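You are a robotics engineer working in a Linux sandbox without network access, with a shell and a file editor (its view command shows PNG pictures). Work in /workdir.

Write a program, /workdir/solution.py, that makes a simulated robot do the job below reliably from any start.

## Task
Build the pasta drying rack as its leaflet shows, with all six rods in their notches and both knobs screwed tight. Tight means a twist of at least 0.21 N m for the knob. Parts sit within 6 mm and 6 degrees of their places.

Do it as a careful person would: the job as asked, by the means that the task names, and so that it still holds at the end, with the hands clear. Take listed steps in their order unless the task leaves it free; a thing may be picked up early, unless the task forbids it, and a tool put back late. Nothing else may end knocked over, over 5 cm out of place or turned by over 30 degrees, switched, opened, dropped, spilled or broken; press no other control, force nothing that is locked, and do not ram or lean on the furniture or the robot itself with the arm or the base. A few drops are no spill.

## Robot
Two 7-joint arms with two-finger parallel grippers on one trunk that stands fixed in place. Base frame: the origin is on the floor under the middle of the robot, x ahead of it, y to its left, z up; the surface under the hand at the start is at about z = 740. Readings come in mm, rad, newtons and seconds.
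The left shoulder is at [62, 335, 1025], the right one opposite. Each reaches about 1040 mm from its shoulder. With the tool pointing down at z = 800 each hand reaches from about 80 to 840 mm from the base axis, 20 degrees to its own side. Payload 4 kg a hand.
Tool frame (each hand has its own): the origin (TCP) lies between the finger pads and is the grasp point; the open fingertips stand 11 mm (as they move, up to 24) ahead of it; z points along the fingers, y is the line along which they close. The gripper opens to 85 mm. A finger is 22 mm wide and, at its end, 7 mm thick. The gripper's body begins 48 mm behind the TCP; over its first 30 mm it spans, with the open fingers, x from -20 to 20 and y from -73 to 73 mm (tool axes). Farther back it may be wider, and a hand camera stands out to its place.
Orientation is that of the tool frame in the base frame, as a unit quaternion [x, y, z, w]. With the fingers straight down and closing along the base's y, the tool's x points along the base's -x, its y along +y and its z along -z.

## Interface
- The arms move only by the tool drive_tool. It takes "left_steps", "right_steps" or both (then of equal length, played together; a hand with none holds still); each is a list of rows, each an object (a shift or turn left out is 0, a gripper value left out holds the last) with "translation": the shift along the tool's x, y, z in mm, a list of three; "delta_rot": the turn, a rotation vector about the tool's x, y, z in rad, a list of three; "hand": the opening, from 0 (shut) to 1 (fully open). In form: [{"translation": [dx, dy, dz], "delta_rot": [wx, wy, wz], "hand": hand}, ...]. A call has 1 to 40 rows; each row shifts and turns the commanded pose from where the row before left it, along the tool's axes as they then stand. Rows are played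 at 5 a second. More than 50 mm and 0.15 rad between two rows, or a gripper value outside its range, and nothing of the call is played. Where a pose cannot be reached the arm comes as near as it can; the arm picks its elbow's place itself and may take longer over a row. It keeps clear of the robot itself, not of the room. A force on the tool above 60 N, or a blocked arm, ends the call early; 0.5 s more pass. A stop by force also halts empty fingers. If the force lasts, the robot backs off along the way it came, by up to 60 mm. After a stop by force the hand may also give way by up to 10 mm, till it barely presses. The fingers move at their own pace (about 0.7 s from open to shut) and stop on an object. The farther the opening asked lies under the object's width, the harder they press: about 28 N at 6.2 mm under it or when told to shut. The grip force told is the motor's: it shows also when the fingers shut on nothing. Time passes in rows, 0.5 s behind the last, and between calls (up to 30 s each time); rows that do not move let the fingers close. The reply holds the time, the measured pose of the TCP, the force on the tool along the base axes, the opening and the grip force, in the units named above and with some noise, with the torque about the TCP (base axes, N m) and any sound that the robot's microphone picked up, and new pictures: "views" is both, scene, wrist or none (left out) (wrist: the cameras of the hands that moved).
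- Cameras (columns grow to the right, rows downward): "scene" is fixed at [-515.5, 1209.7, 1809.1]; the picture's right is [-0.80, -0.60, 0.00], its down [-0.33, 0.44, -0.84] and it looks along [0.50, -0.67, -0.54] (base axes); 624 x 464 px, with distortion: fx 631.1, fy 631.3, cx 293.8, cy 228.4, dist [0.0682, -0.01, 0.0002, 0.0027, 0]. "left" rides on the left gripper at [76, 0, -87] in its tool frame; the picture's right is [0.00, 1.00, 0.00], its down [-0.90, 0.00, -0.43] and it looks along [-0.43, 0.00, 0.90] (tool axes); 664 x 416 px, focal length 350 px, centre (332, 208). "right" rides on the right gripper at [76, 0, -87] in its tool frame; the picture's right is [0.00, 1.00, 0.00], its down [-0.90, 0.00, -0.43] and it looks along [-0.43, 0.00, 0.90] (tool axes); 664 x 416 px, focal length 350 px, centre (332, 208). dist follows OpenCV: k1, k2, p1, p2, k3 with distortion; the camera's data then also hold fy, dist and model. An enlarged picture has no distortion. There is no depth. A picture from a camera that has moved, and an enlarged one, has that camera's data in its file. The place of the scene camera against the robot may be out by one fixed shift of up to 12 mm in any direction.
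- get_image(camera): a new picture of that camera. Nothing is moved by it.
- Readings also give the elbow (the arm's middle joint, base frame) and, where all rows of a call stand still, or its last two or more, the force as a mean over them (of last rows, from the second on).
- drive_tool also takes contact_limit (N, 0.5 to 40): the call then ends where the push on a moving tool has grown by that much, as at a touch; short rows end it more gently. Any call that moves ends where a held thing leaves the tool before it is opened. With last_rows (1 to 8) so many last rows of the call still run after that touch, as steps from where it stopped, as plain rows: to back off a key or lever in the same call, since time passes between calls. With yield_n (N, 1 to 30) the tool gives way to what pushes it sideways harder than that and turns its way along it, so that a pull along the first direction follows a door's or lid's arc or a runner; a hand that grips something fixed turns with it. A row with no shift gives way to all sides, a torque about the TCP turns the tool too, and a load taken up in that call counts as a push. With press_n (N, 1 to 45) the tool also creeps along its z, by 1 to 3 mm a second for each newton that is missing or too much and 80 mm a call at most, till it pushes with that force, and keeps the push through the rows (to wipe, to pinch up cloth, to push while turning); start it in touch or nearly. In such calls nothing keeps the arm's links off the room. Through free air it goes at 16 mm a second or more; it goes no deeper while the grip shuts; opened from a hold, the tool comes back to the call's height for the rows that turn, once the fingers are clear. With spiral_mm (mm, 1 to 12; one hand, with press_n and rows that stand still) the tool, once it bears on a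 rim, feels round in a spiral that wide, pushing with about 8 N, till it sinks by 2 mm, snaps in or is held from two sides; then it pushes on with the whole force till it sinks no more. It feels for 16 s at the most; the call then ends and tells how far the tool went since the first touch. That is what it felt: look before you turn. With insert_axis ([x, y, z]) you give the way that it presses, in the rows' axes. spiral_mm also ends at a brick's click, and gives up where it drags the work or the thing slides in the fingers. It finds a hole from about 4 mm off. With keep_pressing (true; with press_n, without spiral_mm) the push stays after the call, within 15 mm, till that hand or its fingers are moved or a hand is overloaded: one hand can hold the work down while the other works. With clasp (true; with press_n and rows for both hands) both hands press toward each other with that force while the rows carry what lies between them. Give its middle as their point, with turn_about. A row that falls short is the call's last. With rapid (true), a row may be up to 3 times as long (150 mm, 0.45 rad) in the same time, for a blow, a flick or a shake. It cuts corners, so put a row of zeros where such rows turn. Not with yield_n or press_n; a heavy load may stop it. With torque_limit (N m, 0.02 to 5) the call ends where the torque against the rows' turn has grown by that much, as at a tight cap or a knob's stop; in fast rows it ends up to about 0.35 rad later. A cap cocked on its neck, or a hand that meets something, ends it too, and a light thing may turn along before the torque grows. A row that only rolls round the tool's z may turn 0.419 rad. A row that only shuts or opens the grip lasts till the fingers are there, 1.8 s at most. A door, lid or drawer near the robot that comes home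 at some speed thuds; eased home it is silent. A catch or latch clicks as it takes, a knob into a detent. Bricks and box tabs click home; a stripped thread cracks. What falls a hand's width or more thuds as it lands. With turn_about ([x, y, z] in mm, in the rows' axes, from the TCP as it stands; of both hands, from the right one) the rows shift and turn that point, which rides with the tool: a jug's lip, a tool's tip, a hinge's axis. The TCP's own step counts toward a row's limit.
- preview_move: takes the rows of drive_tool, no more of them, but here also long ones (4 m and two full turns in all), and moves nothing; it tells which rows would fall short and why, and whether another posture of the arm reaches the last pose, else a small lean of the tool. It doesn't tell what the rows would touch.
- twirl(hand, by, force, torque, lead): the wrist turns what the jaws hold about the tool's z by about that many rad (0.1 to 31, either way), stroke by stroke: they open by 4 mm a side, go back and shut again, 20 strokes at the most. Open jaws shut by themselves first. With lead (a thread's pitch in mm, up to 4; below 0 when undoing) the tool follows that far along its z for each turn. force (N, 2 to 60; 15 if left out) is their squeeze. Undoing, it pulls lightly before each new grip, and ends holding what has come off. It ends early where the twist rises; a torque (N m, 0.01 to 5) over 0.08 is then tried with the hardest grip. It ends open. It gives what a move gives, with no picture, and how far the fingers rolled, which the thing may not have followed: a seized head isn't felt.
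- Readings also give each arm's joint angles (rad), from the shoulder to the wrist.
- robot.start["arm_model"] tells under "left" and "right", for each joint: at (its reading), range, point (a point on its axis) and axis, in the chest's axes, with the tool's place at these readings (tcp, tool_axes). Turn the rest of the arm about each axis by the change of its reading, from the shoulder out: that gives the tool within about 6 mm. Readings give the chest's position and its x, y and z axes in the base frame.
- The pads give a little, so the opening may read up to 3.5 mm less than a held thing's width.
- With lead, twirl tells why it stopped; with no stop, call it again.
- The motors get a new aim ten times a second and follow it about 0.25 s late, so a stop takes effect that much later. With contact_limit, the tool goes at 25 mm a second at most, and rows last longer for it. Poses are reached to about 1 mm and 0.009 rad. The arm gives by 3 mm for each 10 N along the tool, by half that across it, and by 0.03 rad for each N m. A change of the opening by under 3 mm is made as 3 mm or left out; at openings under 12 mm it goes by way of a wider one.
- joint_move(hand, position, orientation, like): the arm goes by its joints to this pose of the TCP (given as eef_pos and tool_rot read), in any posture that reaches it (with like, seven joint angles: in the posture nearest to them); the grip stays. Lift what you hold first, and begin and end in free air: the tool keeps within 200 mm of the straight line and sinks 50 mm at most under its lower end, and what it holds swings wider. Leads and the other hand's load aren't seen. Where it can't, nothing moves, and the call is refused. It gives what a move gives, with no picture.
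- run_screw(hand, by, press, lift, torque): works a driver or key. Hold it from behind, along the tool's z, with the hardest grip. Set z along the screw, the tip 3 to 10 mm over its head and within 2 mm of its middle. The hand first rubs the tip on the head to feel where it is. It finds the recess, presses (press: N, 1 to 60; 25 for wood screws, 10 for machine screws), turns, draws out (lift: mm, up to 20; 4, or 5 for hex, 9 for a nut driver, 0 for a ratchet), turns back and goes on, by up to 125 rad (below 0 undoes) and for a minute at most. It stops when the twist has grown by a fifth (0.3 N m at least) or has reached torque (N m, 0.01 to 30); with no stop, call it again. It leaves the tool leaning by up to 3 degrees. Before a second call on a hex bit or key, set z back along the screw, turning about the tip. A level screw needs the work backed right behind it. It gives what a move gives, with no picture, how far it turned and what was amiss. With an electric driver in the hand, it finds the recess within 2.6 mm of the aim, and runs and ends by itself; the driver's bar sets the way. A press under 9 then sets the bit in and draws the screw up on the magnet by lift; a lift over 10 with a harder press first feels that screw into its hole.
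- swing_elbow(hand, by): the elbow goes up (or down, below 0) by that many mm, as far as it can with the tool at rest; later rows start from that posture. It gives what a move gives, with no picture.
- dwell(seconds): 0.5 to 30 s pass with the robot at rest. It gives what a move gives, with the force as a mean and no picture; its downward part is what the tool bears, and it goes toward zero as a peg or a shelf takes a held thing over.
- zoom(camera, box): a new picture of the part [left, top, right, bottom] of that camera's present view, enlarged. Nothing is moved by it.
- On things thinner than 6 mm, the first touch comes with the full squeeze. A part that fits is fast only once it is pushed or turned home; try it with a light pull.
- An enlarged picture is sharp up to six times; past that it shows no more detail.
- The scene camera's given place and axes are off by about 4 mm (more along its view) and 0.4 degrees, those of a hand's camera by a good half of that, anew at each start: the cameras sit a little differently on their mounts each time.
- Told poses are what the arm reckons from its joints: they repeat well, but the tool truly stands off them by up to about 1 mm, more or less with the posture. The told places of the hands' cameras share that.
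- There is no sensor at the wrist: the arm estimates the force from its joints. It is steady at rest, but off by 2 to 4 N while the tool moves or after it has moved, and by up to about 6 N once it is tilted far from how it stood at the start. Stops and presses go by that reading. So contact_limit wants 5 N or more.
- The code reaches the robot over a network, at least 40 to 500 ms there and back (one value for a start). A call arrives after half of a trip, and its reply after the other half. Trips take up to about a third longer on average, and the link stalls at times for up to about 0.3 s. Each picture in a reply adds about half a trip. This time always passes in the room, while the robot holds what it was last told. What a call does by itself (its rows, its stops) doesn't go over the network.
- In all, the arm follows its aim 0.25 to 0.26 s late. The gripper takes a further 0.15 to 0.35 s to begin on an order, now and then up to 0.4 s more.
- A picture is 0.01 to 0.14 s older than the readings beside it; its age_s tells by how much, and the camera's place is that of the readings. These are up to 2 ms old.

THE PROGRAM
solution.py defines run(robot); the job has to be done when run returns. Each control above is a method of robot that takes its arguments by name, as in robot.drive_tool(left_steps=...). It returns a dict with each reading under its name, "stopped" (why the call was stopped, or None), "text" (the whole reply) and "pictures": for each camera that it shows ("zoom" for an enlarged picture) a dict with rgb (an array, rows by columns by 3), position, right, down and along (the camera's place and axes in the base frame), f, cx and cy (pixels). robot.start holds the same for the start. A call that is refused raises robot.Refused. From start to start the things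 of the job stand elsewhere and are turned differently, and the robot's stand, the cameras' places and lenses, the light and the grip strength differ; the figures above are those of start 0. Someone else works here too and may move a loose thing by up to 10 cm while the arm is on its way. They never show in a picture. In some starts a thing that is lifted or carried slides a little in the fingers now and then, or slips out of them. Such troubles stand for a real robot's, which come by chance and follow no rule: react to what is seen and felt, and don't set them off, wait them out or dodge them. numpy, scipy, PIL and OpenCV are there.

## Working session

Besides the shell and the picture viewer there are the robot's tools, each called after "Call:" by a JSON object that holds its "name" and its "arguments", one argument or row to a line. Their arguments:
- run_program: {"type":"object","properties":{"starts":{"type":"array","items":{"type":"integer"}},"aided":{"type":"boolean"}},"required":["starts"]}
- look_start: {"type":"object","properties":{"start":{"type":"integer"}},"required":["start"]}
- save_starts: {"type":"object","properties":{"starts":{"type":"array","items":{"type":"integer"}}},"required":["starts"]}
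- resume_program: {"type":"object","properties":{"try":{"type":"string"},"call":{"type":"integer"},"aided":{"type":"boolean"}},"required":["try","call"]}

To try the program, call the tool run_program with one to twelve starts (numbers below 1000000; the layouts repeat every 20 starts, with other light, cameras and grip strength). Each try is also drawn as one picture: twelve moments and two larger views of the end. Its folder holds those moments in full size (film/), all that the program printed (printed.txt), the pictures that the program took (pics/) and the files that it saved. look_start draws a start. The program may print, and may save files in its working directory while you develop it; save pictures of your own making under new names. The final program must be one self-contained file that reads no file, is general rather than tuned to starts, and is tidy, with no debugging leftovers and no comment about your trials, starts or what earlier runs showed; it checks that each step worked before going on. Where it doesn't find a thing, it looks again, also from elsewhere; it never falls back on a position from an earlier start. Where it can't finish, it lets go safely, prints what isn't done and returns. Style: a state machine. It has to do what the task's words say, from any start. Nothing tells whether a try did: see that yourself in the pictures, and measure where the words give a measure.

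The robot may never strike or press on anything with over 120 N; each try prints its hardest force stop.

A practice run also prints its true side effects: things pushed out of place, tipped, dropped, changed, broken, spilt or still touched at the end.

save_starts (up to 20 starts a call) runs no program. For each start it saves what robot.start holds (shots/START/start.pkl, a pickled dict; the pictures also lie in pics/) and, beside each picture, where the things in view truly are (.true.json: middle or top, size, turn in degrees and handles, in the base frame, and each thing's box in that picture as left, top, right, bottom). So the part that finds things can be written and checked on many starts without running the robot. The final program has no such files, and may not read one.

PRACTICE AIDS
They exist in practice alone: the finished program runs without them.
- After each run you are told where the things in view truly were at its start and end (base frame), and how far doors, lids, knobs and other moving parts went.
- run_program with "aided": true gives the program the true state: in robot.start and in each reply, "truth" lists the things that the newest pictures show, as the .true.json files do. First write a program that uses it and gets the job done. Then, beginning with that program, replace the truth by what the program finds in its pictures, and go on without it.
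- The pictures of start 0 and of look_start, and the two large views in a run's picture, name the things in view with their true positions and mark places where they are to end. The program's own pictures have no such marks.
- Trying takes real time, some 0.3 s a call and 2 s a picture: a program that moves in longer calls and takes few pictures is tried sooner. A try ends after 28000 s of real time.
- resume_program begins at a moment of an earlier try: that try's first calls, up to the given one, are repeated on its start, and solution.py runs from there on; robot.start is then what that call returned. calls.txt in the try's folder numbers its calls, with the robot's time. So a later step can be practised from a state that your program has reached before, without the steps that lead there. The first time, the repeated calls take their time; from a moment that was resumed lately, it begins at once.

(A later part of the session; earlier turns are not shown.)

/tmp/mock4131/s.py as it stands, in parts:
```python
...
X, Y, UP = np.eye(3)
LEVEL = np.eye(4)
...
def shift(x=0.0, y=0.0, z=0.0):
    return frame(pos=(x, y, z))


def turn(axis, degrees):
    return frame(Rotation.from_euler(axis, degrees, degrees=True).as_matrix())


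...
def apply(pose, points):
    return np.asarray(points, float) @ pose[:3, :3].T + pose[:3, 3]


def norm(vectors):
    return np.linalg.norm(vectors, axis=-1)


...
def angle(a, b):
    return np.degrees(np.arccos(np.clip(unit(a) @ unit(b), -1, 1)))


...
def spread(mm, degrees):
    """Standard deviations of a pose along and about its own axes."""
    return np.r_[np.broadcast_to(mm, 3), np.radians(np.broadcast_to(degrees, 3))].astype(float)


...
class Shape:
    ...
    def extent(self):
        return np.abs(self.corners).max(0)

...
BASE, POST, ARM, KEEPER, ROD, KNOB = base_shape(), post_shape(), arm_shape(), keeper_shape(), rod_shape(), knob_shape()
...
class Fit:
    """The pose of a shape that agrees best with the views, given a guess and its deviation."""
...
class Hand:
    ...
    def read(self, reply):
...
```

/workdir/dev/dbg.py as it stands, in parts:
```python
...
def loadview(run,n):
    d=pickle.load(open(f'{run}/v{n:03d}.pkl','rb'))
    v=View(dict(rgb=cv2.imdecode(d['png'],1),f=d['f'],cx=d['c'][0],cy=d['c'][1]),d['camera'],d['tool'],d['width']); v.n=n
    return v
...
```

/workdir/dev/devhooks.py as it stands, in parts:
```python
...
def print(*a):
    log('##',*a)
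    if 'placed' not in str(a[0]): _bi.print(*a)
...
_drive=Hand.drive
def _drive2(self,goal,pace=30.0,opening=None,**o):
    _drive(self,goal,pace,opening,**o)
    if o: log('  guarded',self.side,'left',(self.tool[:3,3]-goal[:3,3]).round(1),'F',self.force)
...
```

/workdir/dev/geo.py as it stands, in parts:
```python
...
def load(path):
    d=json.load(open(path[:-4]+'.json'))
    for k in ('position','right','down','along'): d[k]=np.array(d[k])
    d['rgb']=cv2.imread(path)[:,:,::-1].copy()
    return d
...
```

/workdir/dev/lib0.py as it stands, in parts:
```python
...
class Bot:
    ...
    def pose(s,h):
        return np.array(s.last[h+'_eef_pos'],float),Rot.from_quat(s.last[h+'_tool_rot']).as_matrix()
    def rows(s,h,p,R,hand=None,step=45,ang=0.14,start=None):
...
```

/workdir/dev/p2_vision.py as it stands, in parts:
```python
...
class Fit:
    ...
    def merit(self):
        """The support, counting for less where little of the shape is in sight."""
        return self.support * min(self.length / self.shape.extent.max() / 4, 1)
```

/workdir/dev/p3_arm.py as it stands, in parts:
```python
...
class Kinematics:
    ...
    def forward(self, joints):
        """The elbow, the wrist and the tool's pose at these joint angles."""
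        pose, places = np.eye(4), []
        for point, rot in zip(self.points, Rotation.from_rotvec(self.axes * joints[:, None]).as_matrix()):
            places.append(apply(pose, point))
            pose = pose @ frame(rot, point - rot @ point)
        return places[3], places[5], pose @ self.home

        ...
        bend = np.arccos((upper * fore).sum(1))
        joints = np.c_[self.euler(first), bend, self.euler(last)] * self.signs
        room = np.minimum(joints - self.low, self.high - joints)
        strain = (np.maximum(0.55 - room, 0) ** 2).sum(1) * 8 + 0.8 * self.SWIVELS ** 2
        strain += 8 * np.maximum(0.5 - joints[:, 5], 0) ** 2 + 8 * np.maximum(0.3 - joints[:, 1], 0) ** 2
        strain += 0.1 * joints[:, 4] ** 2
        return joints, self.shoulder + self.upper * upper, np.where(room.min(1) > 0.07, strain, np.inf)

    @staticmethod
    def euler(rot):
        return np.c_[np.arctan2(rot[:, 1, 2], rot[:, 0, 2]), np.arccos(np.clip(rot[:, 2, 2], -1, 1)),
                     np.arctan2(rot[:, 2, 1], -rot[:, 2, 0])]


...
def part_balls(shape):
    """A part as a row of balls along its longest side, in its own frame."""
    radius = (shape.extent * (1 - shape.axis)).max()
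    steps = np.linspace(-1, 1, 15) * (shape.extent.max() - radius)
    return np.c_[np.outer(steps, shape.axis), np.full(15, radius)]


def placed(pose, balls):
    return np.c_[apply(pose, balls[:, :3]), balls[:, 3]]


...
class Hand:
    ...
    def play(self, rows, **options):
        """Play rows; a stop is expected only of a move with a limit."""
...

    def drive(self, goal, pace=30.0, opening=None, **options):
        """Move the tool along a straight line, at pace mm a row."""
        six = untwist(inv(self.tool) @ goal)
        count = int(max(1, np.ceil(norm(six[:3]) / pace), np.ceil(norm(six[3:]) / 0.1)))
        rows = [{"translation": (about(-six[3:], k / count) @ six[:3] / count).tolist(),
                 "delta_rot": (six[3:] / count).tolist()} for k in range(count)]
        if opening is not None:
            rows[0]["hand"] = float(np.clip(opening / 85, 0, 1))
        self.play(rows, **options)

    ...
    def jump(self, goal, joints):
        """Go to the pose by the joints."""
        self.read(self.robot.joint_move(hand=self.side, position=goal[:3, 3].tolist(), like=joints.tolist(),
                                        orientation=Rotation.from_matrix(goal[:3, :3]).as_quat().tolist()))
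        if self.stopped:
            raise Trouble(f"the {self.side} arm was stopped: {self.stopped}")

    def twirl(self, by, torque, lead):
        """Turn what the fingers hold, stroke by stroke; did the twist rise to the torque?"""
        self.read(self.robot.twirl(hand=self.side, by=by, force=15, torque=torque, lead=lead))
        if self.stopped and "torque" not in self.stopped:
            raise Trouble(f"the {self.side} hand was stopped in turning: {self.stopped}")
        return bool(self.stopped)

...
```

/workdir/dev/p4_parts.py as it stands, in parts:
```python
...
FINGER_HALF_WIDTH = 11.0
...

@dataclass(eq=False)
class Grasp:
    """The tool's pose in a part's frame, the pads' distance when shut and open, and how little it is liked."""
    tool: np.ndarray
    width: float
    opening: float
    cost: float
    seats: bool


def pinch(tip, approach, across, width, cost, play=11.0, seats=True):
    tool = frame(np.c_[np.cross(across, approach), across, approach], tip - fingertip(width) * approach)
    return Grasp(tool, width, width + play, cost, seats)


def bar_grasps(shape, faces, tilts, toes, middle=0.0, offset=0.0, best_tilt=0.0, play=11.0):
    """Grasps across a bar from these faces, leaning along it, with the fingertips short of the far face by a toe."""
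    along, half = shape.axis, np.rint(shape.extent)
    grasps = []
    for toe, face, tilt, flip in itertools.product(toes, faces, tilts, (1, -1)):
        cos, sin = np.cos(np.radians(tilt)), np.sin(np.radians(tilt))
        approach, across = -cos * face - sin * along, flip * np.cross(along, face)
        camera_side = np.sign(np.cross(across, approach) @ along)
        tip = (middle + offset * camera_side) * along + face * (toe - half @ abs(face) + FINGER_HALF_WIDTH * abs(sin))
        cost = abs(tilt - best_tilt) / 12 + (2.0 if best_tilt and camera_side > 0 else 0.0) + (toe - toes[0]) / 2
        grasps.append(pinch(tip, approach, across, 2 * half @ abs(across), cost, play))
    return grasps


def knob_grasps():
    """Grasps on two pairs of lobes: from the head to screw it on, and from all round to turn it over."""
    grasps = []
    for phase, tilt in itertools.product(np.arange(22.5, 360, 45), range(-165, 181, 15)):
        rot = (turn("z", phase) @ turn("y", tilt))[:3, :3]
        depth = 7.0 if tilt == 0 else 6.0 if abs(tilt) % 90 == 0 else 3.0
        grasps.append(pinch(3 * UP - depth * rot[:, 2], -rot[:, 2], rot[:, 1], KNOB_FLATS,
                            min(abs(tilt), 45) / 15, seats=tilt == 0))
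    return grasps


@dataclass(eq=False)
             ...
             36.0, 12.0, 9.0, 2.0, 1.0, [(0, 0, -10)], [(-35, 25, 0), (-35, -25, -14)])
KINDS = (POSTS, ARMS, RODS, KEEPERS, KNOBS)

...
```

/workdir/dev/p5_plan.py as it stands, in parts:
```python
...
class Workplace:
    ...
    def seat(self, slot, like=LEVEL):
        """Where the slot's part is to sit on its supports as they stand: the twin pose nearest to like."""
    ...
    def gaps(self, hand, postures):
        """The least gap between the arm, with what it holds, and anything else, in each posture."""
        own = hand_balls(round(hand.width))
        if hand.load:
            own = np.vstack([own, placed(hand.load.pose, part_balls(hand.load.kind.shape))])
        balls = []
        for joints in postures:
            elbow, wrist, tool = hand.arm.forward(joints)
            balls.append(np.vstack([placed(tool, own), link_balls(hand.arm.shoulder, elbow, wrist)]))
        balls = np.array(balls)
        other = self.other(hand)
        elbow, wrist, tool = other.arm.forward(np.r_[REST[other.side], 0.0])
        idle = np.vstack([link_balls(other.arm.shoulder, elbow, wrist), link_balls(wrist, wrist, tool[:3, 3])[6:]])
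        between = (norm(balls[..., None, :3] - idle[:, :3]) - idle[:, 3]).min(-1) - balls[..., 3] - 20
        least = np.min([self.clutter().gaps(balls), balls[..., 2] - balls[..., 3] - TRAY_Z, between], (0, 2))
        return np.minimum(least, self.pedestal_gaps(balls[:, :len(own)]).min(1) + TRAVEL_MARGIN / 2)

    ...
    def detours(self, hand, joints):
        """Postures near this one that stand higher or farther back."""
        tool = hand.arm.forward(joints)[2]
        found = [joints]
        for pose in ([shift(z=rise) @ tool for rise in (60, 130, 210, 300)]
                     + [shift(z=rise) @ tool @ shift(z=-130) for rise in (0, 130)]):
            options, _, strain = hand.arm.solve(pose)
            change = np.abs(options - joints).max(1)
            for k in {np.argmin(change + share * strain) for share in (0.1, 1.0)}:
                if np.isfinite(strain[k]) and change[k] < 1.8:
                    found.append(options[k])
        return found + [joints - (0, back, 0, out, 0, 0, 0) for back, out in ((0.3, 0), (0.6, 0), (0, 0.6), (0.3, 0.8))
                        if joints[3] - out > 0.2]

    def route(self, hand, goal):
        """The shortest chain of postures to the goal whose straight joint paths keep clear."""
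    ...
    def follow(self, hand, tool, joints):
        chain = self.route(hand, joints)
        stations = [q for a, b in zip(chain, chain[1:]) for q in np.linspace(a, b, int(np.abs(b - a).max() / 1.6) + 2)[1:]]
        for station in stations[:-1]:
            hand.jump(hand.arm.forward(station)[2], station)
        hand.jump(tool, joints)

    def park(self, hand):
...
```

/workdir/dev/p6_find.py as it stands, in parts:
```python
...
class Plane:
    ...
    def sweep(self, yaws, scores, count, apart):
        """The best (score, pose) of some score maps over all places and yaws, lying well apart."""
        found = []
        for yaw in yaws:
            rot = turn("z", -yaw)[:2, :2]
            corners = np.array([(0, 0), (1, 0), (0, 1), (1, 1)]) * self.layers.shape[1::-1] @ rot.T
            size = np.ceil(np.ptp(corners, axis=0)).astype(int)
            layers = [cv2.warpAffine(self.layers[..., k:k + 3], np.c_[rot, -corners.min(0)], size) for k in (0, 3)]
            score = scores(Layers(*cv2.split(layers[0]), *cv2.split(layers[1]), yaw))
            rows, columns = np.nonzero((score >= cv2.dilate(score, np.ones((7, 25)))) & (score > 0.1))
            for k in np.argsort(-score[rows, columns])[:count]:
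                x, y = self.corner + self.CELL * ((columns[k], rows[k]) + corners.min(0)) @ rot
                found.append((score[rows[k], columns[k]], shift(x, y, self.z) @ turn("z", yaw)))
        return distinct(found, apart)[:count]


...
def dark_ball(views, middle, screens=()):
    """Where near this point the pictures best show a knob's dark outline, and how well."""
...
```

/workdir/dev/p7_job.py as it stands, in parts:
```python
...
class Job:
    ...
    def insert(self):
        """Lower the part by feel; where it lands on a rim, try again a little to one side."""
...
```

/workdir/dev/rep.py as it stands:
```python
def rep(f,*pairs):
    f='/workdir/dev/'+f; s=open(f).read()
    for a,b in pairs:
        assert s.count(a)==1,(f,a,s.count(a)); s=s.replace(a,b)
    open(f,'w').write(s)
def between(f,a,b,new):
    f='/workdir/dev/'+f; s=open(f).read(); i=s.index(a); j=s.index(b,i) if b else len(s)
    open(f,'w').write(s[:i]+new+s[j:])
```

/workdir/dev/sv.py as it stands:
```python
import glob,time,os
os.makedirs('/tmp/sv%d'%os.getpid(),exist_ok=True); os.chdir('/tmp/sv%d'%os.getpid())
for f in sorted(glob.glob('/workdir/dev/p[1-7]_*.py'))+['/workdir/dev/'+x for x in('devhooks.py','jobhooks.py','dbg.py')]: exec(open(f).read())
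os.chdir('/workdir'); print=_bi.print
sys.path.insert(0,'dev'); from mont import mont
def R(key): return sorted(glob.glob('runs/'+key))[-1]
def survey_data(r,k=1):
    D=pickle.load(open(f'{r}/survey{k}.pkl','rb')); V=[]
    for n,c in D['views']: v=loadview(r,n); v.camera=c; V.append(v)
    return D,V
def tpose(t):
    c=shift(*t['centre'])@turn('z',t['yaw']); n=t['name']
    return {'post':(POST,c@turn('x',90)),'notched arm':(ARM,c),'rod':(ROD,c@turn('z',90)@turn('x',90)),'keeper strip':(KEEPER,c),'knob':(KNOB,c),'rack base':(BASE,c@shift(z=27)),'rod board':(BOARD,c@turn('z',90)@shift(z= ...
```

```bash
cd /workdir; sed -n 135,260p runs/011_start15/log.txt | cut -c1-200; ls runs/011_start15 | head -8
```

```text
 406.9 STATE choose call 281
 406.9 STATE pick call 281 rod left tilt 0/0 [448.0, -160.0, 764.0] [4.0, 0.0, 90.0] -> [386.2, 144.2, 953.2] [73.5, -0.0, 90.1]
 412.5   jump left [443.0, -9.7, 997.4] [-14.4, -8.8, -162.5] dq 0.03 dt 3.5
 416.2   jump left [450.9, -201.9, 850.5] [-86.0, -0.0, 180.0] dq 0.01 dt 3.7
 419.8    fit rod [43, 44] [447.8, -158.8, 764.1] [3.4, -0.3, 89.6] d [-0.16 0.08 -1.19 -0.40 -0.64 0.30] sup 0.91 len 683
 425.4   settled [[0.02, 0.23, 0.13]] dt 3.0
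 427.4   guarded left left [-0.5 -0.2  0.1] F [ 0.7 -1.8  0.3]
 433.8    fit rod* [45] [-42.1, -0.2, 17.4] [-90.0, -0.1, -89.2] d [0.25 -0.65 -0.00 0.79 -0.01 -0.00] sup 0.90 len 165
 433.8 STATE align call 301
 435.2   jump left [449.9, -201.0, 911.4] [-86.5, -0.4, -179.9] dq 0.04 dt 1.4
 438.3   jump left [427.2, 132.4, 1041.2] [-16.1, -0.7, -179.9] dq 0.01 dt 3.1
 440.6    fit rod* [46] [-42.2, -0.3, 16.6] [-89.9, -0.1, -89.9] d [0.07 0.78 -0.14 -0.74 -0.08 0.00] sup 0.87 len 167
 440.6    fit arm [46] [284.6, 203.6, 948.1] [-16.2, 0.2, -0.5] d [0.20 0.41 0.54 -0.03 0.12 0.10] sup 0.83 len 643
 440.6    fit arm [46] [505.8, 139.4, 949.5] [163.8, -0.5, -0.2] d [0.00 0.00 0.00 0.00 0.00 0.00] sup 0.00 len 0
 443.6    fit rod* [47] [-40.9, -0.3, 16.5] [-89.9, -0.1, -90.0] d [0.02 0.05 1.34 -0.09 -0.01 0.00] sup 0.86 len 164
 443.6    fit arm [46, 47] [284.6, 203.6, 948.2] [-16.2, 0.3, -0.6] d [0.05 0.00 0.07 -0.03 0.13 0.03] sup 0.84 len 643
 443.6    fit arm [46, 47] [505.1, 137.3, 948.7] [163.7, -0.5, -0.2] d [0.09 2.28 -0.85 0.03 0.04 -0.10] sup 0.87 len 636
 444.7 STATE insert call 310
 456.4   settled [[0.16, 0.27, 0.52], [-0.06, -0.45, 0.07]] dt 10.7
 458.4   guarded left left [ 0.1 -0.4  1.7] F [-1.8 -1.1  3.2]
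 462.8 STATE check call 326
 466.4    fit rod [48, 49] [387.5, 143.4, 952.7] [73.3, -0.0, 90.0] d [0.38 -0.19 0.20 0.26 -0.09 0.08] sup 0.83 len 656
 466.4    fit arm [48, 49] [283.7, 203.5, 948.5] [-16.2, 0.3, -0.5] d [-0.83 -0.36 0.32 0.10 -0.01 0.03] sup 0.82 len 146
 466.4    fit arm [48, 49] [505.1, 137.6, 948.4] [163.6, -0.5, -0.1] d [-0.70 -0.65 -0.64 0.10 -0.00 -0.03] sup 0.87 len 1475
 466.4 ## rod placed: 1.2 mm and 0.1 degrees off its seat
 466.4 STATE choose call 331
 466.4 STATE pick call 331 rod left tilt 0/0 [411.0, -162.0, 764.0] [4.0, 0.0, 90.0] -> [401.6, 198.1, 954.2] [73.5, -0.0, 90.1]
 471.2   jump left [413.9, -203.9, 850.5] [-86.0, -0.0, 180.0] dq 0.02 dt 3.4
 474.9    fit rod [50, 51] [410.7, -162.2, 763.1] [3.3, -0.3, 89.8] d [-0.35 -0.85 0.22 -0.20 -0.65 0.27] sup 0.92 len 691
 480.6   settled [[-0.22, -0.41, -0.29]] dt 3.2
 482.6   guarded left left [-0.3 -0.2 -0.6] F [-1.7 -0.6  1.1]
 488.9    fit rod* [52] [-42.3, -0.3, 16.3] [-89.9, -0.1, -89.2] d [0.26 -0.20 -0.09 0.56 0.05 0.00] sup 0.90 len 164
 488.9 STATE align call 350
 490.8   jump left [425.0, -223.4, 1046.5] [-87.8, -14.9, -170.9] dq 0.02 dt 1.9
 493.2   jump left [442.6, 185.2, 1040.2] [-16.5, -0.8, -179.8] dq 0.02 dt 2.4
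 495.6    fit rod* [53] [-42.2, -0.2, 16.3] [-89.9, -0.1, -90.4] d [-0.06 -0.02 0.18 -1.24 0.02 -0.00] sup 0.91 len 166
 495.6    fit arm [53] [283.9, 203.6, 948.4] [-16.3, 0.4, -0.3] d [0.16 0.14 -0.13 0.14 0.06 -0.15] sup 0.85 len 607
 495.6    fit arm [53] [505.3, 137.7, 948.3] [163.6, -0.5, -0.1] d [0.00 0.00 0.00 0.00 0.00 0.00] sup 0.00 len 0
 498.4    fit rod* [54] [-42.0, -0.4, 16.3] [-89.8, -0.1, -90.4] d [0.23 0.07 0.19 -0.01 -0.12 0.00] sup 0.96 len 166
 498.4    fit arm [53, 54] [283.9, 203.5, 948.4] [-16.4, 0.4, -0.3] d [0.01 -0.04 0.01 0.07 0.06 -0.05] sup 0.86 len 607
 498.4    fit arm [53, 54] [505.0, 138.0, 948.3] [163.8, -0.5, 0.0] d [0.35 -0.28 -0.02 0.08 0.04 0.13] sup 0.88 len 685
 499.4 STATE insert call 359
 511.2   settled [[0.14, 0.76, 0.71], [-0.27, -0.6, -0.49]] dt 10.7
 513.2   guarded left left [ 0.5 -0.1  1.6] F [ 1.1 -1.1  2.6]
 517.2 STATE check call 375
 521.0    fit rod [55, 56] [402.4, 197.1, 952.6] [73.4, 0.3, 90.3] d [-0.45 0.17 -0.27 0.51 -0.04 -0.03] sup 0.87 len 654
 521.0    fit arm [55, 56] [283.5, 204.0, 948.4] [-16.3, 0.4, -0.3] d [-0.51 0.29 0.01 0.00 -0.00 0.11] sup 0.61 len 80
 521.0    fit arm [55, 56] [505.0, 137.3, 948.2] [163.5, -0.5, 0.1] d [-0.65 0.98 -0.08 0.12 -0.03 -0.28] sup 0.86 len 1676
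 521.0 ## rod placed: 0.7 mm and 0.3 degrees off its seat
 521.0 STATE choose call 380
 521.0 STATE pick call 380 rod left tilt 0/0 [263.0, -171.0, 764.0] [4.0, 0.0, 90.0] -> [411.0, 231.1, 954.1] [73.5, -0.0, 90.1]
 525.2   jump left [265.9, -212.9, 850.5] [-86.0, -0.0, 180.0] dq 0.01 dt 2.7
 528.8    fit rod [57, 58] [263.0, -169.8, 764.4] [3.4, 0.0, 90.3] d [0.09 0.37 -1.20 0.31 -0.64 -0.04] sup 0.95 len 682
 532.4   settled [[-0.17, -0.05, 0.56]] dt 1.1
 534.4   guarded left left [ 0.1  0.1 -0.8] F [ 0.3 -0.2  0.7]
 540.6    fit rod* [59] [-41.5, -0.3, 16.3] [-89.8, 0.2, -90.1] d [0.33 -0.04 0.20 0.19 0.20 0.00] sup 0.92 len 167
 540.6 STATE align call 397
 544.2   jump left [429.5, 223.1, 1159.0] [-16.5, -17.0, -180.0] dq 0.09 dt 3.6
 545.7   jump left [451.5, 218.0, 1039.2] [-16.6, 0.2, 179.8] dq 0.01 dt 1.5
 548.1    fit rod* [60] [-41.6, -0.3, 17.3] [-89.9, 0.2, -90.4] d [0.00 -1.04 -0.09 -0.29 0.03 -0.00] sup 0.81 len 167
 548.1    fit arm [60] [283.9, 203.6, 948.5] [-16.4, 0.6, -0.1] d [0.50 -0.23 0.09 0.12 0.13 -0.19] sup 0.84 len 643
 548.1    fit arm [60] [505.4, 136.9, 948.3] [163.5, -0.5, 0.1] d [0.00 0.00 0.00 0.00 0.00 0.00] sup 0.00 len 0
 550.8    fit rod* [61] [-40.2, -0.4, 17.3] [-89.8, 0.2, -90.4] d [0.09 -0.01 1.42 -0.01 -0.06 0.00] sup 0.95 len 170
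 550.8    fit arm [60, 61] [284.0, 203.6, 948.5] [-16.5, 0.7, -0.1] d [0.03 -0.02 0.06 0.06 0.12 -0.04] sup 0.84 len 642
 550.8    fit arm [60, 61] [505.1, 137.4, 948.5] [163.5, -0.5, 0.1] d [0.49 -0.42 0.15 0.00 -0.01 -0.01] sup 0.86 len 393
 551.9 STATE insert call 406
 563.7   settled [[-0.43, -0.39, -0.35], [-0.3, 0.07, -0.25]] dt 10.7
 565.7   guarded left left [ 0.6 -0.2  0.7] F [ 1.6 -2.2 -0.6]
 569.7 STATE check call 422
 573.5    fit rod [62, 63] [412.8, 229.7, 952.4] [73.2, -0.0, 90.1] d [-0.21 0.10 0.22 -0.13 0.17 -0.01] sup 0.87 len 668
 573.5    fit arm [62, 63] [283.2, 203.8, 948.6] [-16.7, 0.7, -0.1] d [-0.78 0.00 0.11 -0.04 0.01 -0.18] sup 0.76 len 54
 573.5    fit arm [62, 63] [504.9, 137.5, 948.2] [163.4, -0.5, 0.2] d [-0.62 0.02 -0.34 0.03 -0.03 -0.04] sup 0.86 len 1522
 573.5 ## rod placed: 1.4 mm and 0.2 degrees off its seat
 573.5 STATE choose call 427
 573.5 STATE pick call 427 rod left tilt 0/0 [300.0, -169.0, 764.0] [4.0, 0.0, 90.0] -> [375.5, 112.1, 954.3] [73.5, -0.0, 90.1]
 576.1   jump left [431.7, 154.9, 1114.5] [-16.7, 0.4, 179.8] dq 0.01 dt 1.3
 578.9   jump left [302.9, -210.9, 850.5] [-86.0, -0.0, 180.0] dq 0.02 dt 2.8
 582.5    fit rod [64, 65] [300.1, -168.8, 763.7] [3.4, 0.1, 90.1] d [0.07 -0.33 -0.24 0.06 -0.64 -0.06] sup 0.95 len 687
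 586.2   settled [[-0.22, 0.07, -0.42]] dt 1.1
 588.4   guarded left left [-0.3  0.2  0.9] F [ 0.9 -2.4 -1. ]
 594.7    fit rod* [66] [-41.8, -0.2, 17.1] [-90.1, -0.0, -89.6] d [0.15 0.37 0.14 0.35 -0.21 0.00] sup 0.90 len 164
 594.7 STATE align call 445
 596.1   jump left [300.9, -211.0, 910.7] [-86.8, 0.2, 179.9] dq 0.04 dt 1.4
 598.8   jump left [416.2, 99.1, 1040.9] [-16.7, -0.3, -180.0] dq 0.01 dt 2.7
 601.1    fit rod* [67] [-41.5, -0.3, 16.5] [-89.9, 0.0, -90.5] d [0.19 0.59 0.23 -0.86 -0.21 0.00] sup 0.88 len 166
 601.1    fit arm [67] [284.5, 203.2, 948.2] [-16.5, 0.9, -0.3] d [1.40 -0.18 -0.41 -0.20 0.16 0.13] sup 0.78 len 620
 601.1    fit arm [67] [506.2, 136.9, 947.8] [163.4, -0.5, 0.2] d [0.00 0.00 0.00 0.00 0.00 0.00] sup 0.00 len 0
 604.0    fit rod* [68] [-41.5, -0.4, 16.5] [-89.8, 0.0, -90.4] d [0.06 -0.02 0.06 0.05 -0.05 0.00] sup 0.93 len 164
 604.0    fit arm [67, 68] [284.5, 203.3, 948.2] [-16.5, 1.0, -0.4] d [-0.01 0.04 0.01 -0.06 0.14 0.04] sup 0.79 len 619
 604.0    fit arm [67, 68] [505.0, 137.7, 948.1] [163.5, -0.5, 0.2] d [1.34 -0.42 0.22 0.01 0.02 0.07] sup 0.89 len 558
 605.0 STATE insert call 454
 616.8   settled [[-0.27, 0.01, -0.62], [-0.47, -0.66, -0.01]] dt 10.8
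 618.8   guarded left left [0.2 0.4 1.4] F [ 0.6 -2.   1.1]
 622.8 STATE check call 470
 626.4    fit rod [69, 70] [379.4, 110.6, 953.2] [73.7, -0.2, 90.7] d [-0.38 0.38 2.48 0.26 0.08 0.04] sup 0.89 len 666
 626.4    fit arm [69, 70] [284.2, 204.3, 948.5] [-16.3, 1.0, -0.3] d [-0.62 0.91 0.30 0.09 -0.01 0.20] sup 0.89 len 102
 626.4    fit arm [69, 70] [505.2, 137.6, 948.2] [163.5, -0.6, 0.1] d [-0.80 0.96 -0.13 -0.13 -0.05 -0.04] sup 0.83 len 1196
 626.4 ## rod placed: 2.4 mm and 0.8 degrees off its seat
 626.4 STATE choose call 475
 626.4 STATE pick call 475 rod left tilt 0/0 [374.0, -164.0, 764.0] [4.0, 0.0, 90.0] -> [421.3, 264.1, 954.3] [73.5, -0.0, 90.1]
 631.2   jump left [376.9, -205.9, 850.5] [-86.0, -0.0, 180.0] dq 0.02 dt 3.4
 634.9    fit rod [71, 72] [373.8, -164.2, 764.8] [3.3, 0.2, 90.3] d [-0.25 0.81 0.20 0.29 -0.69 -0.24] sup 0.88 len 687
 640.4   settled [[0.04, -0.29, 0.2]] dt 3.1
 642.4   guarded left left [-0.4  0.2 -0.2] F [ 1.3  0.7 -0.4]
 648.5    fit rod* [73] [-42.7, -0.0, 16.7] [-90.2, -0.1, -89.2] d [0.01 -0.18 -0.79 0.75 -0.16 -0.00] sup 0.92 len 164
 648.5 STATE align call 494
 650.4   jump left [387.7, -225.6, 1041.8] [-88.1, -14.8, -171.7] dq 0.01 dt 1.9
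 653.3   jump left [462.5, 250.6, 1040.4] [-16.9, -0.7, -179.9] dq 0.01 dt 2.9
 655.8    fit rod* [74] [-42.8, -0.1, 17.3] [-90.0, -0.1, -89.7] d [0.13 -0.53 -0.10 -0.52 -0.16 -0.00] sup 0.80 len 167
 655.8    fit arm [74] [284.1, 203.3, 948.1] [-16.6, 1.1, -0.3] d [0.20 -1.00 -0.41 0.00 0.06 -0.31] sup 0.86 len 597
 655.8    fit arm [74] [505.1, 136.6, 947.8] [163.5, -0.6, 0.1] d [0.00 0.00 0.00 0.00 0.00 0.00] sup 0.00 len 0
 658.6    fit rod* [75] [-41.3, -0.3, 17.3] [-89.9, -0.1, -89.8] d [0.15 0.03 1.42 -0.09 -0.10 0.00] sup 0.92 len 167
 658.6    fit arm [74, 75] [283.9, 203.2, 947.9] [-16.6, 1.1, -0.3] d [-0.14 -0.11 -0.19 -0.04 0.05 0.02] sup 0.85 len 604
 658.6    fit arm [74, 75] [504.7, 137.6, 947.8] [163.5, -0.6, 0.1] d [0.52 -1.00 0.18 -0.01 0.01 0.03] sup 0.87 len 431
 659.7 STATE insert call 503
 671.5   settled [[0.04, 0.45, -0.65], [-0.22, -0.42, 0.0]] dt 10.8
 673.5   guarded left left [0.  0.4 0.3] F [ 0.6 -1.3 -0.2]
 677.4 STATE check call 519
 681.1    fit rod [76, 77] [421.6, 262.0, 952.7] [73.2, -0.1, 89.8] d [-0.86 1.57 0.13 -0.57 0.03 -0.06] sup 0.89 len 665
 681.1    fit arm [76, 77] [283.0, 203.9, 948.2] [-16.5, 1.1, -0.3] d [-1.07 0.40 0.25 0.00 0.00 0.09] sup 0.60 len 77
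 681.1    fit arm [76, 77] [504.7, 137.5, 948.2] [163.2, -0.6, 0.1] d [-1.08 0.58 0.17 0.01 -0.02 -0.25] sup 0.85 len 1363
 681.1 ## rod placed: 0.7 mm and 0.3 degrees off its seat
 681.1 STATE choose call 524
 681.1 STATE pick call 524 rod left tilt 0/0 [337.0, -166.0, 764.0] [4.0, 0.0, 90.0] -> [365.6, 79.6, 953.8] [73.5, -0.0, 90.1]
 683.7   jump left [442.5, 188.9, 1112.7] [-16.1, 0.2, -179.7] dq 0.04 dt 1.4
 686.5   jump left [339.9, -207.9, 850.5] [-86.0, -0.0, 180.0] dq 0.02 dt 2.8
calls.txt
film
film.png
fits.pkl
log.txt
pics
printed.txt
s0000_survey.pkl
```

```bash
cd /workdir/dev; cp -r /workdir/dev /tmp/dev_backup_1210 2>/dev/null; cat > /tmp/e1.py <<'EOF'
import sys; sys.path.insert(0,'/workdir/dev')
from rep import *
# --- vision
rep('p2_vision.py',
('''        return self.support * min(self.length / self.shape.extent.max() / 4, 1)
''','''        return self.support * min(self.length / self.shape.extent.max() / 4, 1)

    def gain(self):
        """How much of the pictures the fit explains, for choosing among fits of one shape."""
        return self.length * self.support ** 3
'''))
# --- arm
rep('p3_arm.py',
('''    @staticmethod
    def euler(rot):''','''    def runs_straight(self, start, end):
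        """Does the tool keep near the straight line while the joints turn evenly from one posture to the other?"""
        path = np.array([self.forward(joints)[2][:3, 3] for joints in np.linspace(start, end, 9)])
        bow = norm(path[:, None] - np.linspace(path[0], path[-1], 30)).min(1).max()
        sag = min(path[0, 2], path[-1, 2]) - path[:, 2].min()
        return bow < 70 and sag < 20 and np.abs(end - start).max() < 1.6

    @staticmethod
    def is_regular(joints):
        """Are shoulder, elbow and wrist all bent, so that a pose of the tool tells the posture?"""
        return np.abs(joints[[1, 3, 5]]).min() > 0.13

    @staticmethod
    def euler(rot):'''),
('def drive(self, goal, pace=30.0, opening=None, **options):','def drive(self, goal, pace=30.0, **options):'),
('''        if opening is not None:
            rows[0]["hand"] = float(np.clip(opening / 85, 0, 1))
''',''),
('''    def twirl(self, by, torque, lead):''','''    def stride(self, joints, goal=None, splits=4):
        """Turn the joints evenly to a posture, in legs so short that the arm has no reason to take another way."""
        if splits == 0 or self.arm.runs_straight(self.joints, joints):
            try:
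                return self.jump(self.arm.forward(joints)[2] if goal is None else goal, joints)
            except self.robot.Refused:
                if splits == 0:
                    raise
        middles = [self.joints + share * (joints - self.joints) for share in (0.5, 0.6, 0.4, 0.7, 0.3, 0.8, 0.2)]
        self.stride(max(middles, key=self.arm.is_regular), None, splits - 1)
        self.stride(joints, goal, splits - 1)

    def feel_in(self):
        """Let what bears on a rim feel its way down into the hole."""
        self.play([{}], press_n=10, spiral_mm=4, insert_axis=(-self.tool[2, :3]).tolist())

    def twirl(self, by, torque, lead):'''))
# --- parts
rep('p4_parts.py',
('def bar_grasps(shape, faces, tilts, toes, middle=0.0, offset=0.0, best_tilt=0.0, play=11.0):','def bar_grasps(shape, faces, tilts, toes, middle=0.0, best_tilt=0.0, play=11.0):'),
('''        camera_side = np.sign(np.cross(across, approach) @ along)
        tip = (middle + offset * camera_side) * along + face * (toe - half @ abs(face) + FINGER_HALF_WIDTH * abs(sin))
        cost = abs(tilt - best_tilt) / 12 + (2.0 if best_tilt and camera_side > 0 else 0.0) + (toe - toes[0]) / 2
''','''        camera_high = best_tilt and np.cross(across, approach) @ along > 0
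        tip = middle * along + face * (toe - half @ abs(face) + FINGER_HALF_WIDTH * abs(sin))
        cost = abs(tilt - best_tilt) / 12 + (2.0 if camera_high else 0.0) + (toe - toes[0]) / 2
'''))
between('p4_parts.py','@dataclass(eq=False)\nclass Kind:','KINDS = (','''@dataclass(eq=False)
class Kind:
    """A sort of part. Heights are over its seat."""
    name: str
    shape: Shape
    grasps: list
    twins: list  # turns after which it fits its place as before
    rests: list  # its poses on a level top
    nose: list  # its points that go in first
    sights: list  # offsets of the tool (x, y, up) from which its place shows past it
    hover: float  # the height at which it passes over everything
    entry: float  # the height at which it has to fit
    home: float = 6.0  # the height below which it counts as in
    stop: float = -2.0  # the height down to which it is driven
    pace: float = 2.5  # the mm a row at which it is driven there
    play: tuple = (0.8, 0.7)  # the steps along the tool's x and y by which its way in is sought


def resting(shape, *turns):
    return [shift(z=-np.round(apply(rot, shape.corners)[:, 2].min())) @ rot for rot in turns]


HALF_TURNS = [LEVEL, turn("z", 180)]
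POSTS = Kind("post", POST, bar_grasps(POST, (X, -X, Y, -Y), range(0, 56, 5), (3, 7), middle=-42.0, best_tilt=40.0),
             twins=HALF_TURNS, rests=resting(POST, turn("x", 90), turn("y", 90)),
             nose=[(0, 0, -112)], sights=[(0, 25, 0), (0, 0, -12)], hover=61.0, entry=36.0)
ARMS = Kind("notched arm", ARM, bar_grasps(ARM, (UP, -UP, X, -X), range(-45, 46, 15), (3, 7)),
            twins=[LEVEL], rests=resting(ARM, *[turn("y", roll) for roll in (0, 90, -90, 180)], turn("x", 90)),
            nose=[(0, -10, -11), (0, 10, -11)], sights=[(-25, 36, 0), (-25, -36, -8)], hover=62.0, entry=29.0)
RODS = Kind("rod", ROD, bar_grasps(ROD, (Y,), range(-30, 31, 10), (-4.5, 1.2)),
            twins=[LEVEL, turn("y", 180)], rests=resting(ROD, turn("x", 90)),
            nose=[(0, 0, -110), (0, 0, 110)], sights=[(-75, 0, 0), (55, 0, -30)], hover=70.0, entry=12.0,
            home=4.5, play=(2.6, 1.3))
KEEPERS = Kind("keeper strip", KEEPER, bar_grasps(KEEPER, (UP,), range(-30, 31, 10), (-3, 1.2, 3), play=6.5),
               twins=HALF_TURNS, rests=resting(KEEPER, LEVEL),
               nose=[(0, -10, -5), (0, 10, -5)], sights=[(-25, 36, 0), (-25, -36, -10)], hover=42.0, entry=7.0,
               home=4.5)
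KNOBS = Kind("knob", KNOB, knob_grasps(),
             twins=[turn("z", yaw) for yaw in range(0, 360, 45)],
             rests=resting(KNOB, LEVEL, *[turn("y", 90) @ turn("z", phase) for phase in np.arange(22.5, 360, 45)]),
             nose=[(0, 0, -10)], sights=[(-35, 25, 0), (-35, -25, -14)], hover=36.0, entry=12.0,
             home=9.0, stop=2.0, pace=1.0)
''')
# --- plan
rep('p5_plan.py',
('''            own = np.vstack([own, placed(hand.load.pose, part_balls(hand.load.kind.shape))])
''','''            swings = [turn("y", swing) @ hand.load.pose for swing in ((0,) if hand.load.sure else (0, 45, 90, -45))]
            own = np.vstack([own, *(placed(pose, part_balls(hand.load.kind.shape)) for pose in swings)])
'''),
('''        return found + [joints - (0, back, 0, out, 0, 0, 0) for back, out in ((0.3, 0), (0.6, 0), (0, 0.6), (0.3, 0.8))
                        if joints[3] - out > 0.2]
''','''        found += [joints - (0, back, 0, out, 0, 0, 0) for back, out in ((0.3, 0), (0.6, 0), (0, 0.6), (0.3, 0.8))
                  if joints[3] - out > 0.2]
        return [joints] + [each for each in found if hand.arm.is_regular(each)]
'''),
('''        found = [joints]
        for pose in''','''        found = []
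        for pose in'''),
('''        chain = self.route(hand, joints)
        stations = [q for a, b in zip(chain, chain[1:]) for q in np.linspace(a, b, int(np.abs(b - a).max() / 1.6) + 2)[1:]]
        for station in stations[:-1]:
            hand.jump(hand.arm.forward(station)[2], station)
        hand.jump(tool, joints)
''','''        for station in self.route(hand, joints)[1:-1]:
            hand.stride(station)
        hand.stride(joints, tool)
'''))
rep('devhooks.py',('''def _drive2(self,goal,pace=30.0,opening=None,**o):
    _drive(self,goal,pace,opening,**o)''','''def _drive2(self,goal,pace=30.0,**o):
    _drive(self,goal,pace,**o)'''))
EOF
python3 /tmp/e1.py; grep -n "KINDS" p*_*.py; ls /workdir/runs/016_start25 | head; python3 - <<'EOF'
import pickle
d=pickle.load(open('/workdir/runs/016_start25/data.pkl','rb')); print(d.keys() if isinstance(d,dict) else len(d))
for k,v in d.items(): print(k, str(v)[:400])
EOF
ls /workdir/dev
```

```text
p4_parts.py:97:KINDS = (POSTS, ARMS, RODS, KEEPERS, KNOBS)
calls.txt
data.pkl
film
film.png
fits.pkl
log.txt
pics
printed.txt
s0000_survey.pkl
solution.py
dict_keys(['truth', 'overview', 'mounts', 'knobs', 'calibrated'])
truth [{'name': 'pasta rack leaflet', 'centre': [787.0, 122.0, 873.0], 'size': [420.0, 193.0, 265.0], 'yaw': -76.0, 'tilt': 0, 'foot_top_z': [740.0, 1005.0]}, {'name': 'rod board', 'centre': [453.0, -165.0, 753.0], 'size': [260.0, 330.0, 26.0], 'yaw': -88.0, 'tilt': 0, 'foot_top_z': [740.0, 766.0]}, {'name': 'rack base', 'centre': [445.0, 125.0, 767.0], 'size': [280.0, 170.0, 54.0], 'yaw': -163.0, 'tilt
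overview [('right', 1), ('right', 2), ('left', 3), ('left', 4), ('left', 5), ('left', 6)]
mounts {'left': array([[-1.22713447e-03, -9.03603317e-01, -4.28368462e-01,
         7.53260983e+01],
       [ 9.99999055e-01, -1.37431611e-03,  3.43239127e-05,
        -1.49173902e-01],
       [-6.19728880e-04, -4.28368015e-01,  9.03604150e-01,
        -8.72508261e+01],
       [ 0.00000000e+00,  0.00000000e+00,  0.00000000e+00,
         1.00000000e+00]]), 'right': array([[-1.01868656e-03, -9.03206128e-01
knobs [({'name': 'knob', 'centre': [285.0, 299.0, 755.0], 'size': [32.0, 32.0, 20.0], 'yaw': -84.0, 'tilt': 90, 'foot_top_z': [734.0, 776.0]}, [11, 12, 13]), ({'name': 'knob', 'centre': [366.0, 522.0, 760.0], 'size': [32.0, 32.0, 20.0], 'yaw': -76.0, 'tilt': 0, 'foot_top_z': [750.0, 770.0]}, [14, 15, 16])]
calibrated [[-1.59899561e-03 -9.04707949e-01 -4.26029306e-01  7.54757524e+01]
 [ 9.99998602e-01 -1.65466314e-03 -2.39435358e-04  1.60975866e+00]
 [-4.88315916e-04 -4.26029094e-01  9.04709331e-01 -8.48136558e+01]
 [ 0.00000000e+00  0.00000000e+00  0.00000000e+00  1.00000000e+00]]
build.sh
collect.py
data.py
dbg.py
devhooks.py
exp1.py
geo.py
jobhooks.py
lay.py
lib0.py
m1.png
m2.png
mock.py
mont.py
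ov.py
p1_geometry.py
p2_vision.py
p3_arm.py
p4_parts.py
p5_plan.py
p6_find.py
p7_job.py
patch.py
pre.py
rep.py
resume.sh
sv.py
t1.py
t10.py
t11.py
t12.py
t13.py
t14.py
t15.py
t16.py
t2.py
t3.py
t4.py
t5.py
t6.py
t7.py
t8.py
t9.py
x1.py
```

```bash
cd /workdir; export OMP_NUM_THREADS=1; cat > /tmp/k1.py <<'EOF'
exec(open('/workdir/dev/sv.py').read())
VERBOSE[0]=False
rng=np.random.default_rng(1)
def bf(views, shape, guesses, deviation, screens, key):
    fits = sorted((Fit(views, shape, guess, deviation, screens) for guess in guesses), key=key)
    return max((Fit(views, shape, fit.pose, deviation / 2, screens) for fit in fits[-3:]), key=key)
for r in sorted(glob.glob('runs/01[56]_*'))[int(sys.argv[1])::2]:
    if not os.path.exists(r+'/data.pkl'): continue
    D=pickle.load(open(r+'/data.pkl','rb'))
    for t,ns in D['knobs']:
        V=[loadview(r,n) for n in ns]
        if not V: continue
        c=np.array(t['centre']); middle=dark_ball(V,c+rng.normal(size=3)*3)[1]
        turns = [turn("z", yaw) @ turn("y", tilt) @ turn("z", phase) for tilt in range(0, 181, 30) for phase in (0, 22.5)
             for yaw in np.linspace(0, 360, max(1, round(12 * np.sin(np.radians(tilt)))), endpoint=False)]
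        dev=spread(1.8, (9, 9, 7)); t0=time.time()
        fits=[Fit(V,KNOB,shift(*middle)@rot,dev) for rot in turns]; out=[]
        for key in (Fit.merit,Fit.gain):
            f=max((Fit(V,KNOB,x.pose,dev/2) for x in sorted(fits,key=key)[-3:]),key=key)
            out.append('err %.1f tilt %3d sup %.2f len %d'%(norm(f.pose[:3,3]-c),angle(f.pose[:3,2],UP),f.support,f.length))
        print(r[5:],len(V),'true tilt',t['tilt'],'ball %.1f'%norm(middle-c),out,'%.0fs'%(time.time()-t0),flush=True)
EOF
(python3 /tmp/k1.py 0 > /tmp/k0.txt 2>&1 &) ; python3 /tmp/k1.py 1 > /tmp/k1.txt 2>&1; sleep 5; cat /tmp/k0.txt /tmp/k1.txt
```

```text
015_start20 3 true tilt 0 ball 0.1 ['err 0.5 tilt   0 sup 0.79 len 876', 'err 0.5 tilt   0 sup 0.79 len 876'] 11s
015_start20 3 true tilt 10 ball 2.5 ['err 0.9 tilt   8 sup 0.82 len 877', 'err 0.9 tilt   8 sup 0.82 len 877'] 10s
015_start23 3 true tilt 0 ball 0.8 ['err 1.2 tilt   0 sup 0.69 len 916', 'err 1.2 tilt   0 sup 0.69 len 924'] 10s
015_start23 3 true tilt 90 ball 2.6 ['err 1.9 tilt  89 sup 0.75 len 769', 'err 1.9 tilt  89 sup 0.75 len 769'] 10s
016_start26 3 true tilt 90 ball 2.5 ['err 0.7 tilt  89 sup 0.63 len 752', 'err 0.7 tilt  89 sup 0.63 len 752'] 10s
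016_start26 3 true tilt 0 ball 1.5 ['err 0.9 tilt   1 sup 0.64 len 911', 'err 0.9 tilt   1 sup 0.64 len 911'] 10s
016_start30 3 true tilt 0 ball 0.7 ['err 0.5 tilt   0 sup 0.79 len 882', 'err 0.5 tilt   0 sup 0.79 len 882'] 11s
016_start30 3 true tilt 90 ball 1.9 ['err 0.6 tilt  89 sup 0.75 len 750', 'err 0.6 tilt  89 sup 0.75 len 750'] 10s
016_start32 3 true tilt 90 ball 0.8 ['err 0.9 tilt  89 sup 0.71 len 770', 'err 0.9 tilt  89 sup 0.71 len 770'] 10s
016_start32 3 true tilt 0 ball 1.4 ['err 0.3 tilt   0 sup 0.72 len 868', 'err 0.3 tilt   0 sup 0.72 len 868'] 9s
015_start21 3 true tilt 36 ball 1.5 ['err 0.4 tilt  34 sup 0.67 len 870', 'err 0.4 tilt  35 sup 0.67 len 884'] 10s
015_start21 3 true tilt 0 ball 0.6 ['err 0.6 tilt   0 sup 0.74 len 869', 'err 0.6 tilt   0 sup 0.74 len 869'] 10s
015_start24 3 true tilt 0 ball 0.9 ['err 0.4 tilt   0 sup 0.77 len 898', 'err 0.4 tilt   0 sup 0.77 len 900'] 10s
015_start24 3 true tilt 90 ball 3.4 ['err 0.7 tilt  89 sup 0.75 len 813', 'err 0.7 tilt  89 sup 0.75 len 813'] 10s
016_start25 3 true tilt 90 ball 1.6 ['err 1.2 tilt  89 sup 0.78 len 738', 'err 1.2 tilt  89 sup 0.78 len 738'] 10s
016_start25 3 true tilt 0 ball 1.5 ['err 1.4 tilt   0 sup 0.79 len 911', 'err 1.4 tilt   0 sup 0.79 len 911'] 10s
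016_start27 3 true tilt 90 ball 1.1 ['err 0.4 tilt  89 sup 0.80 len 752', 'err 0.4 tilt  89 sup 0.80 len 752'] 10s
016_start27 3 true tilt 0 ball 0.6 ['err 0.6 tilt   0 sup 0.68 len 912', 'err 0.6 tilt   0 sup 0.68 len 914'] 11s
016_start29 3 true tilt 0 ball 0.8 ['err 0.2 tilt   0 sup 0.79 len 848', 'err 0.2 tilt   0 sup 0.79 len 848'] 10s
016_start29 3 true tilt 90 ball 1.4 ['err 0.2 tilt  89 sup 0.81 len 748', 'err 0.2 tilt  89 sup 0.81 len 748'] 9s
016_start31 3 true tilt 90 ball 1.1 ['err 0.7 tilt  89 sup 0.80 len 771', 'err 0.7 tilt  89 sup 0.80 len 771'] 9s
016_start31 3 true tilt 0 ball 1.6 ['err 0.6 tilt   0 sup 0.80 len 914', 'err 0.6 tilt   0 sup 0.80 len 914'] 8s
```

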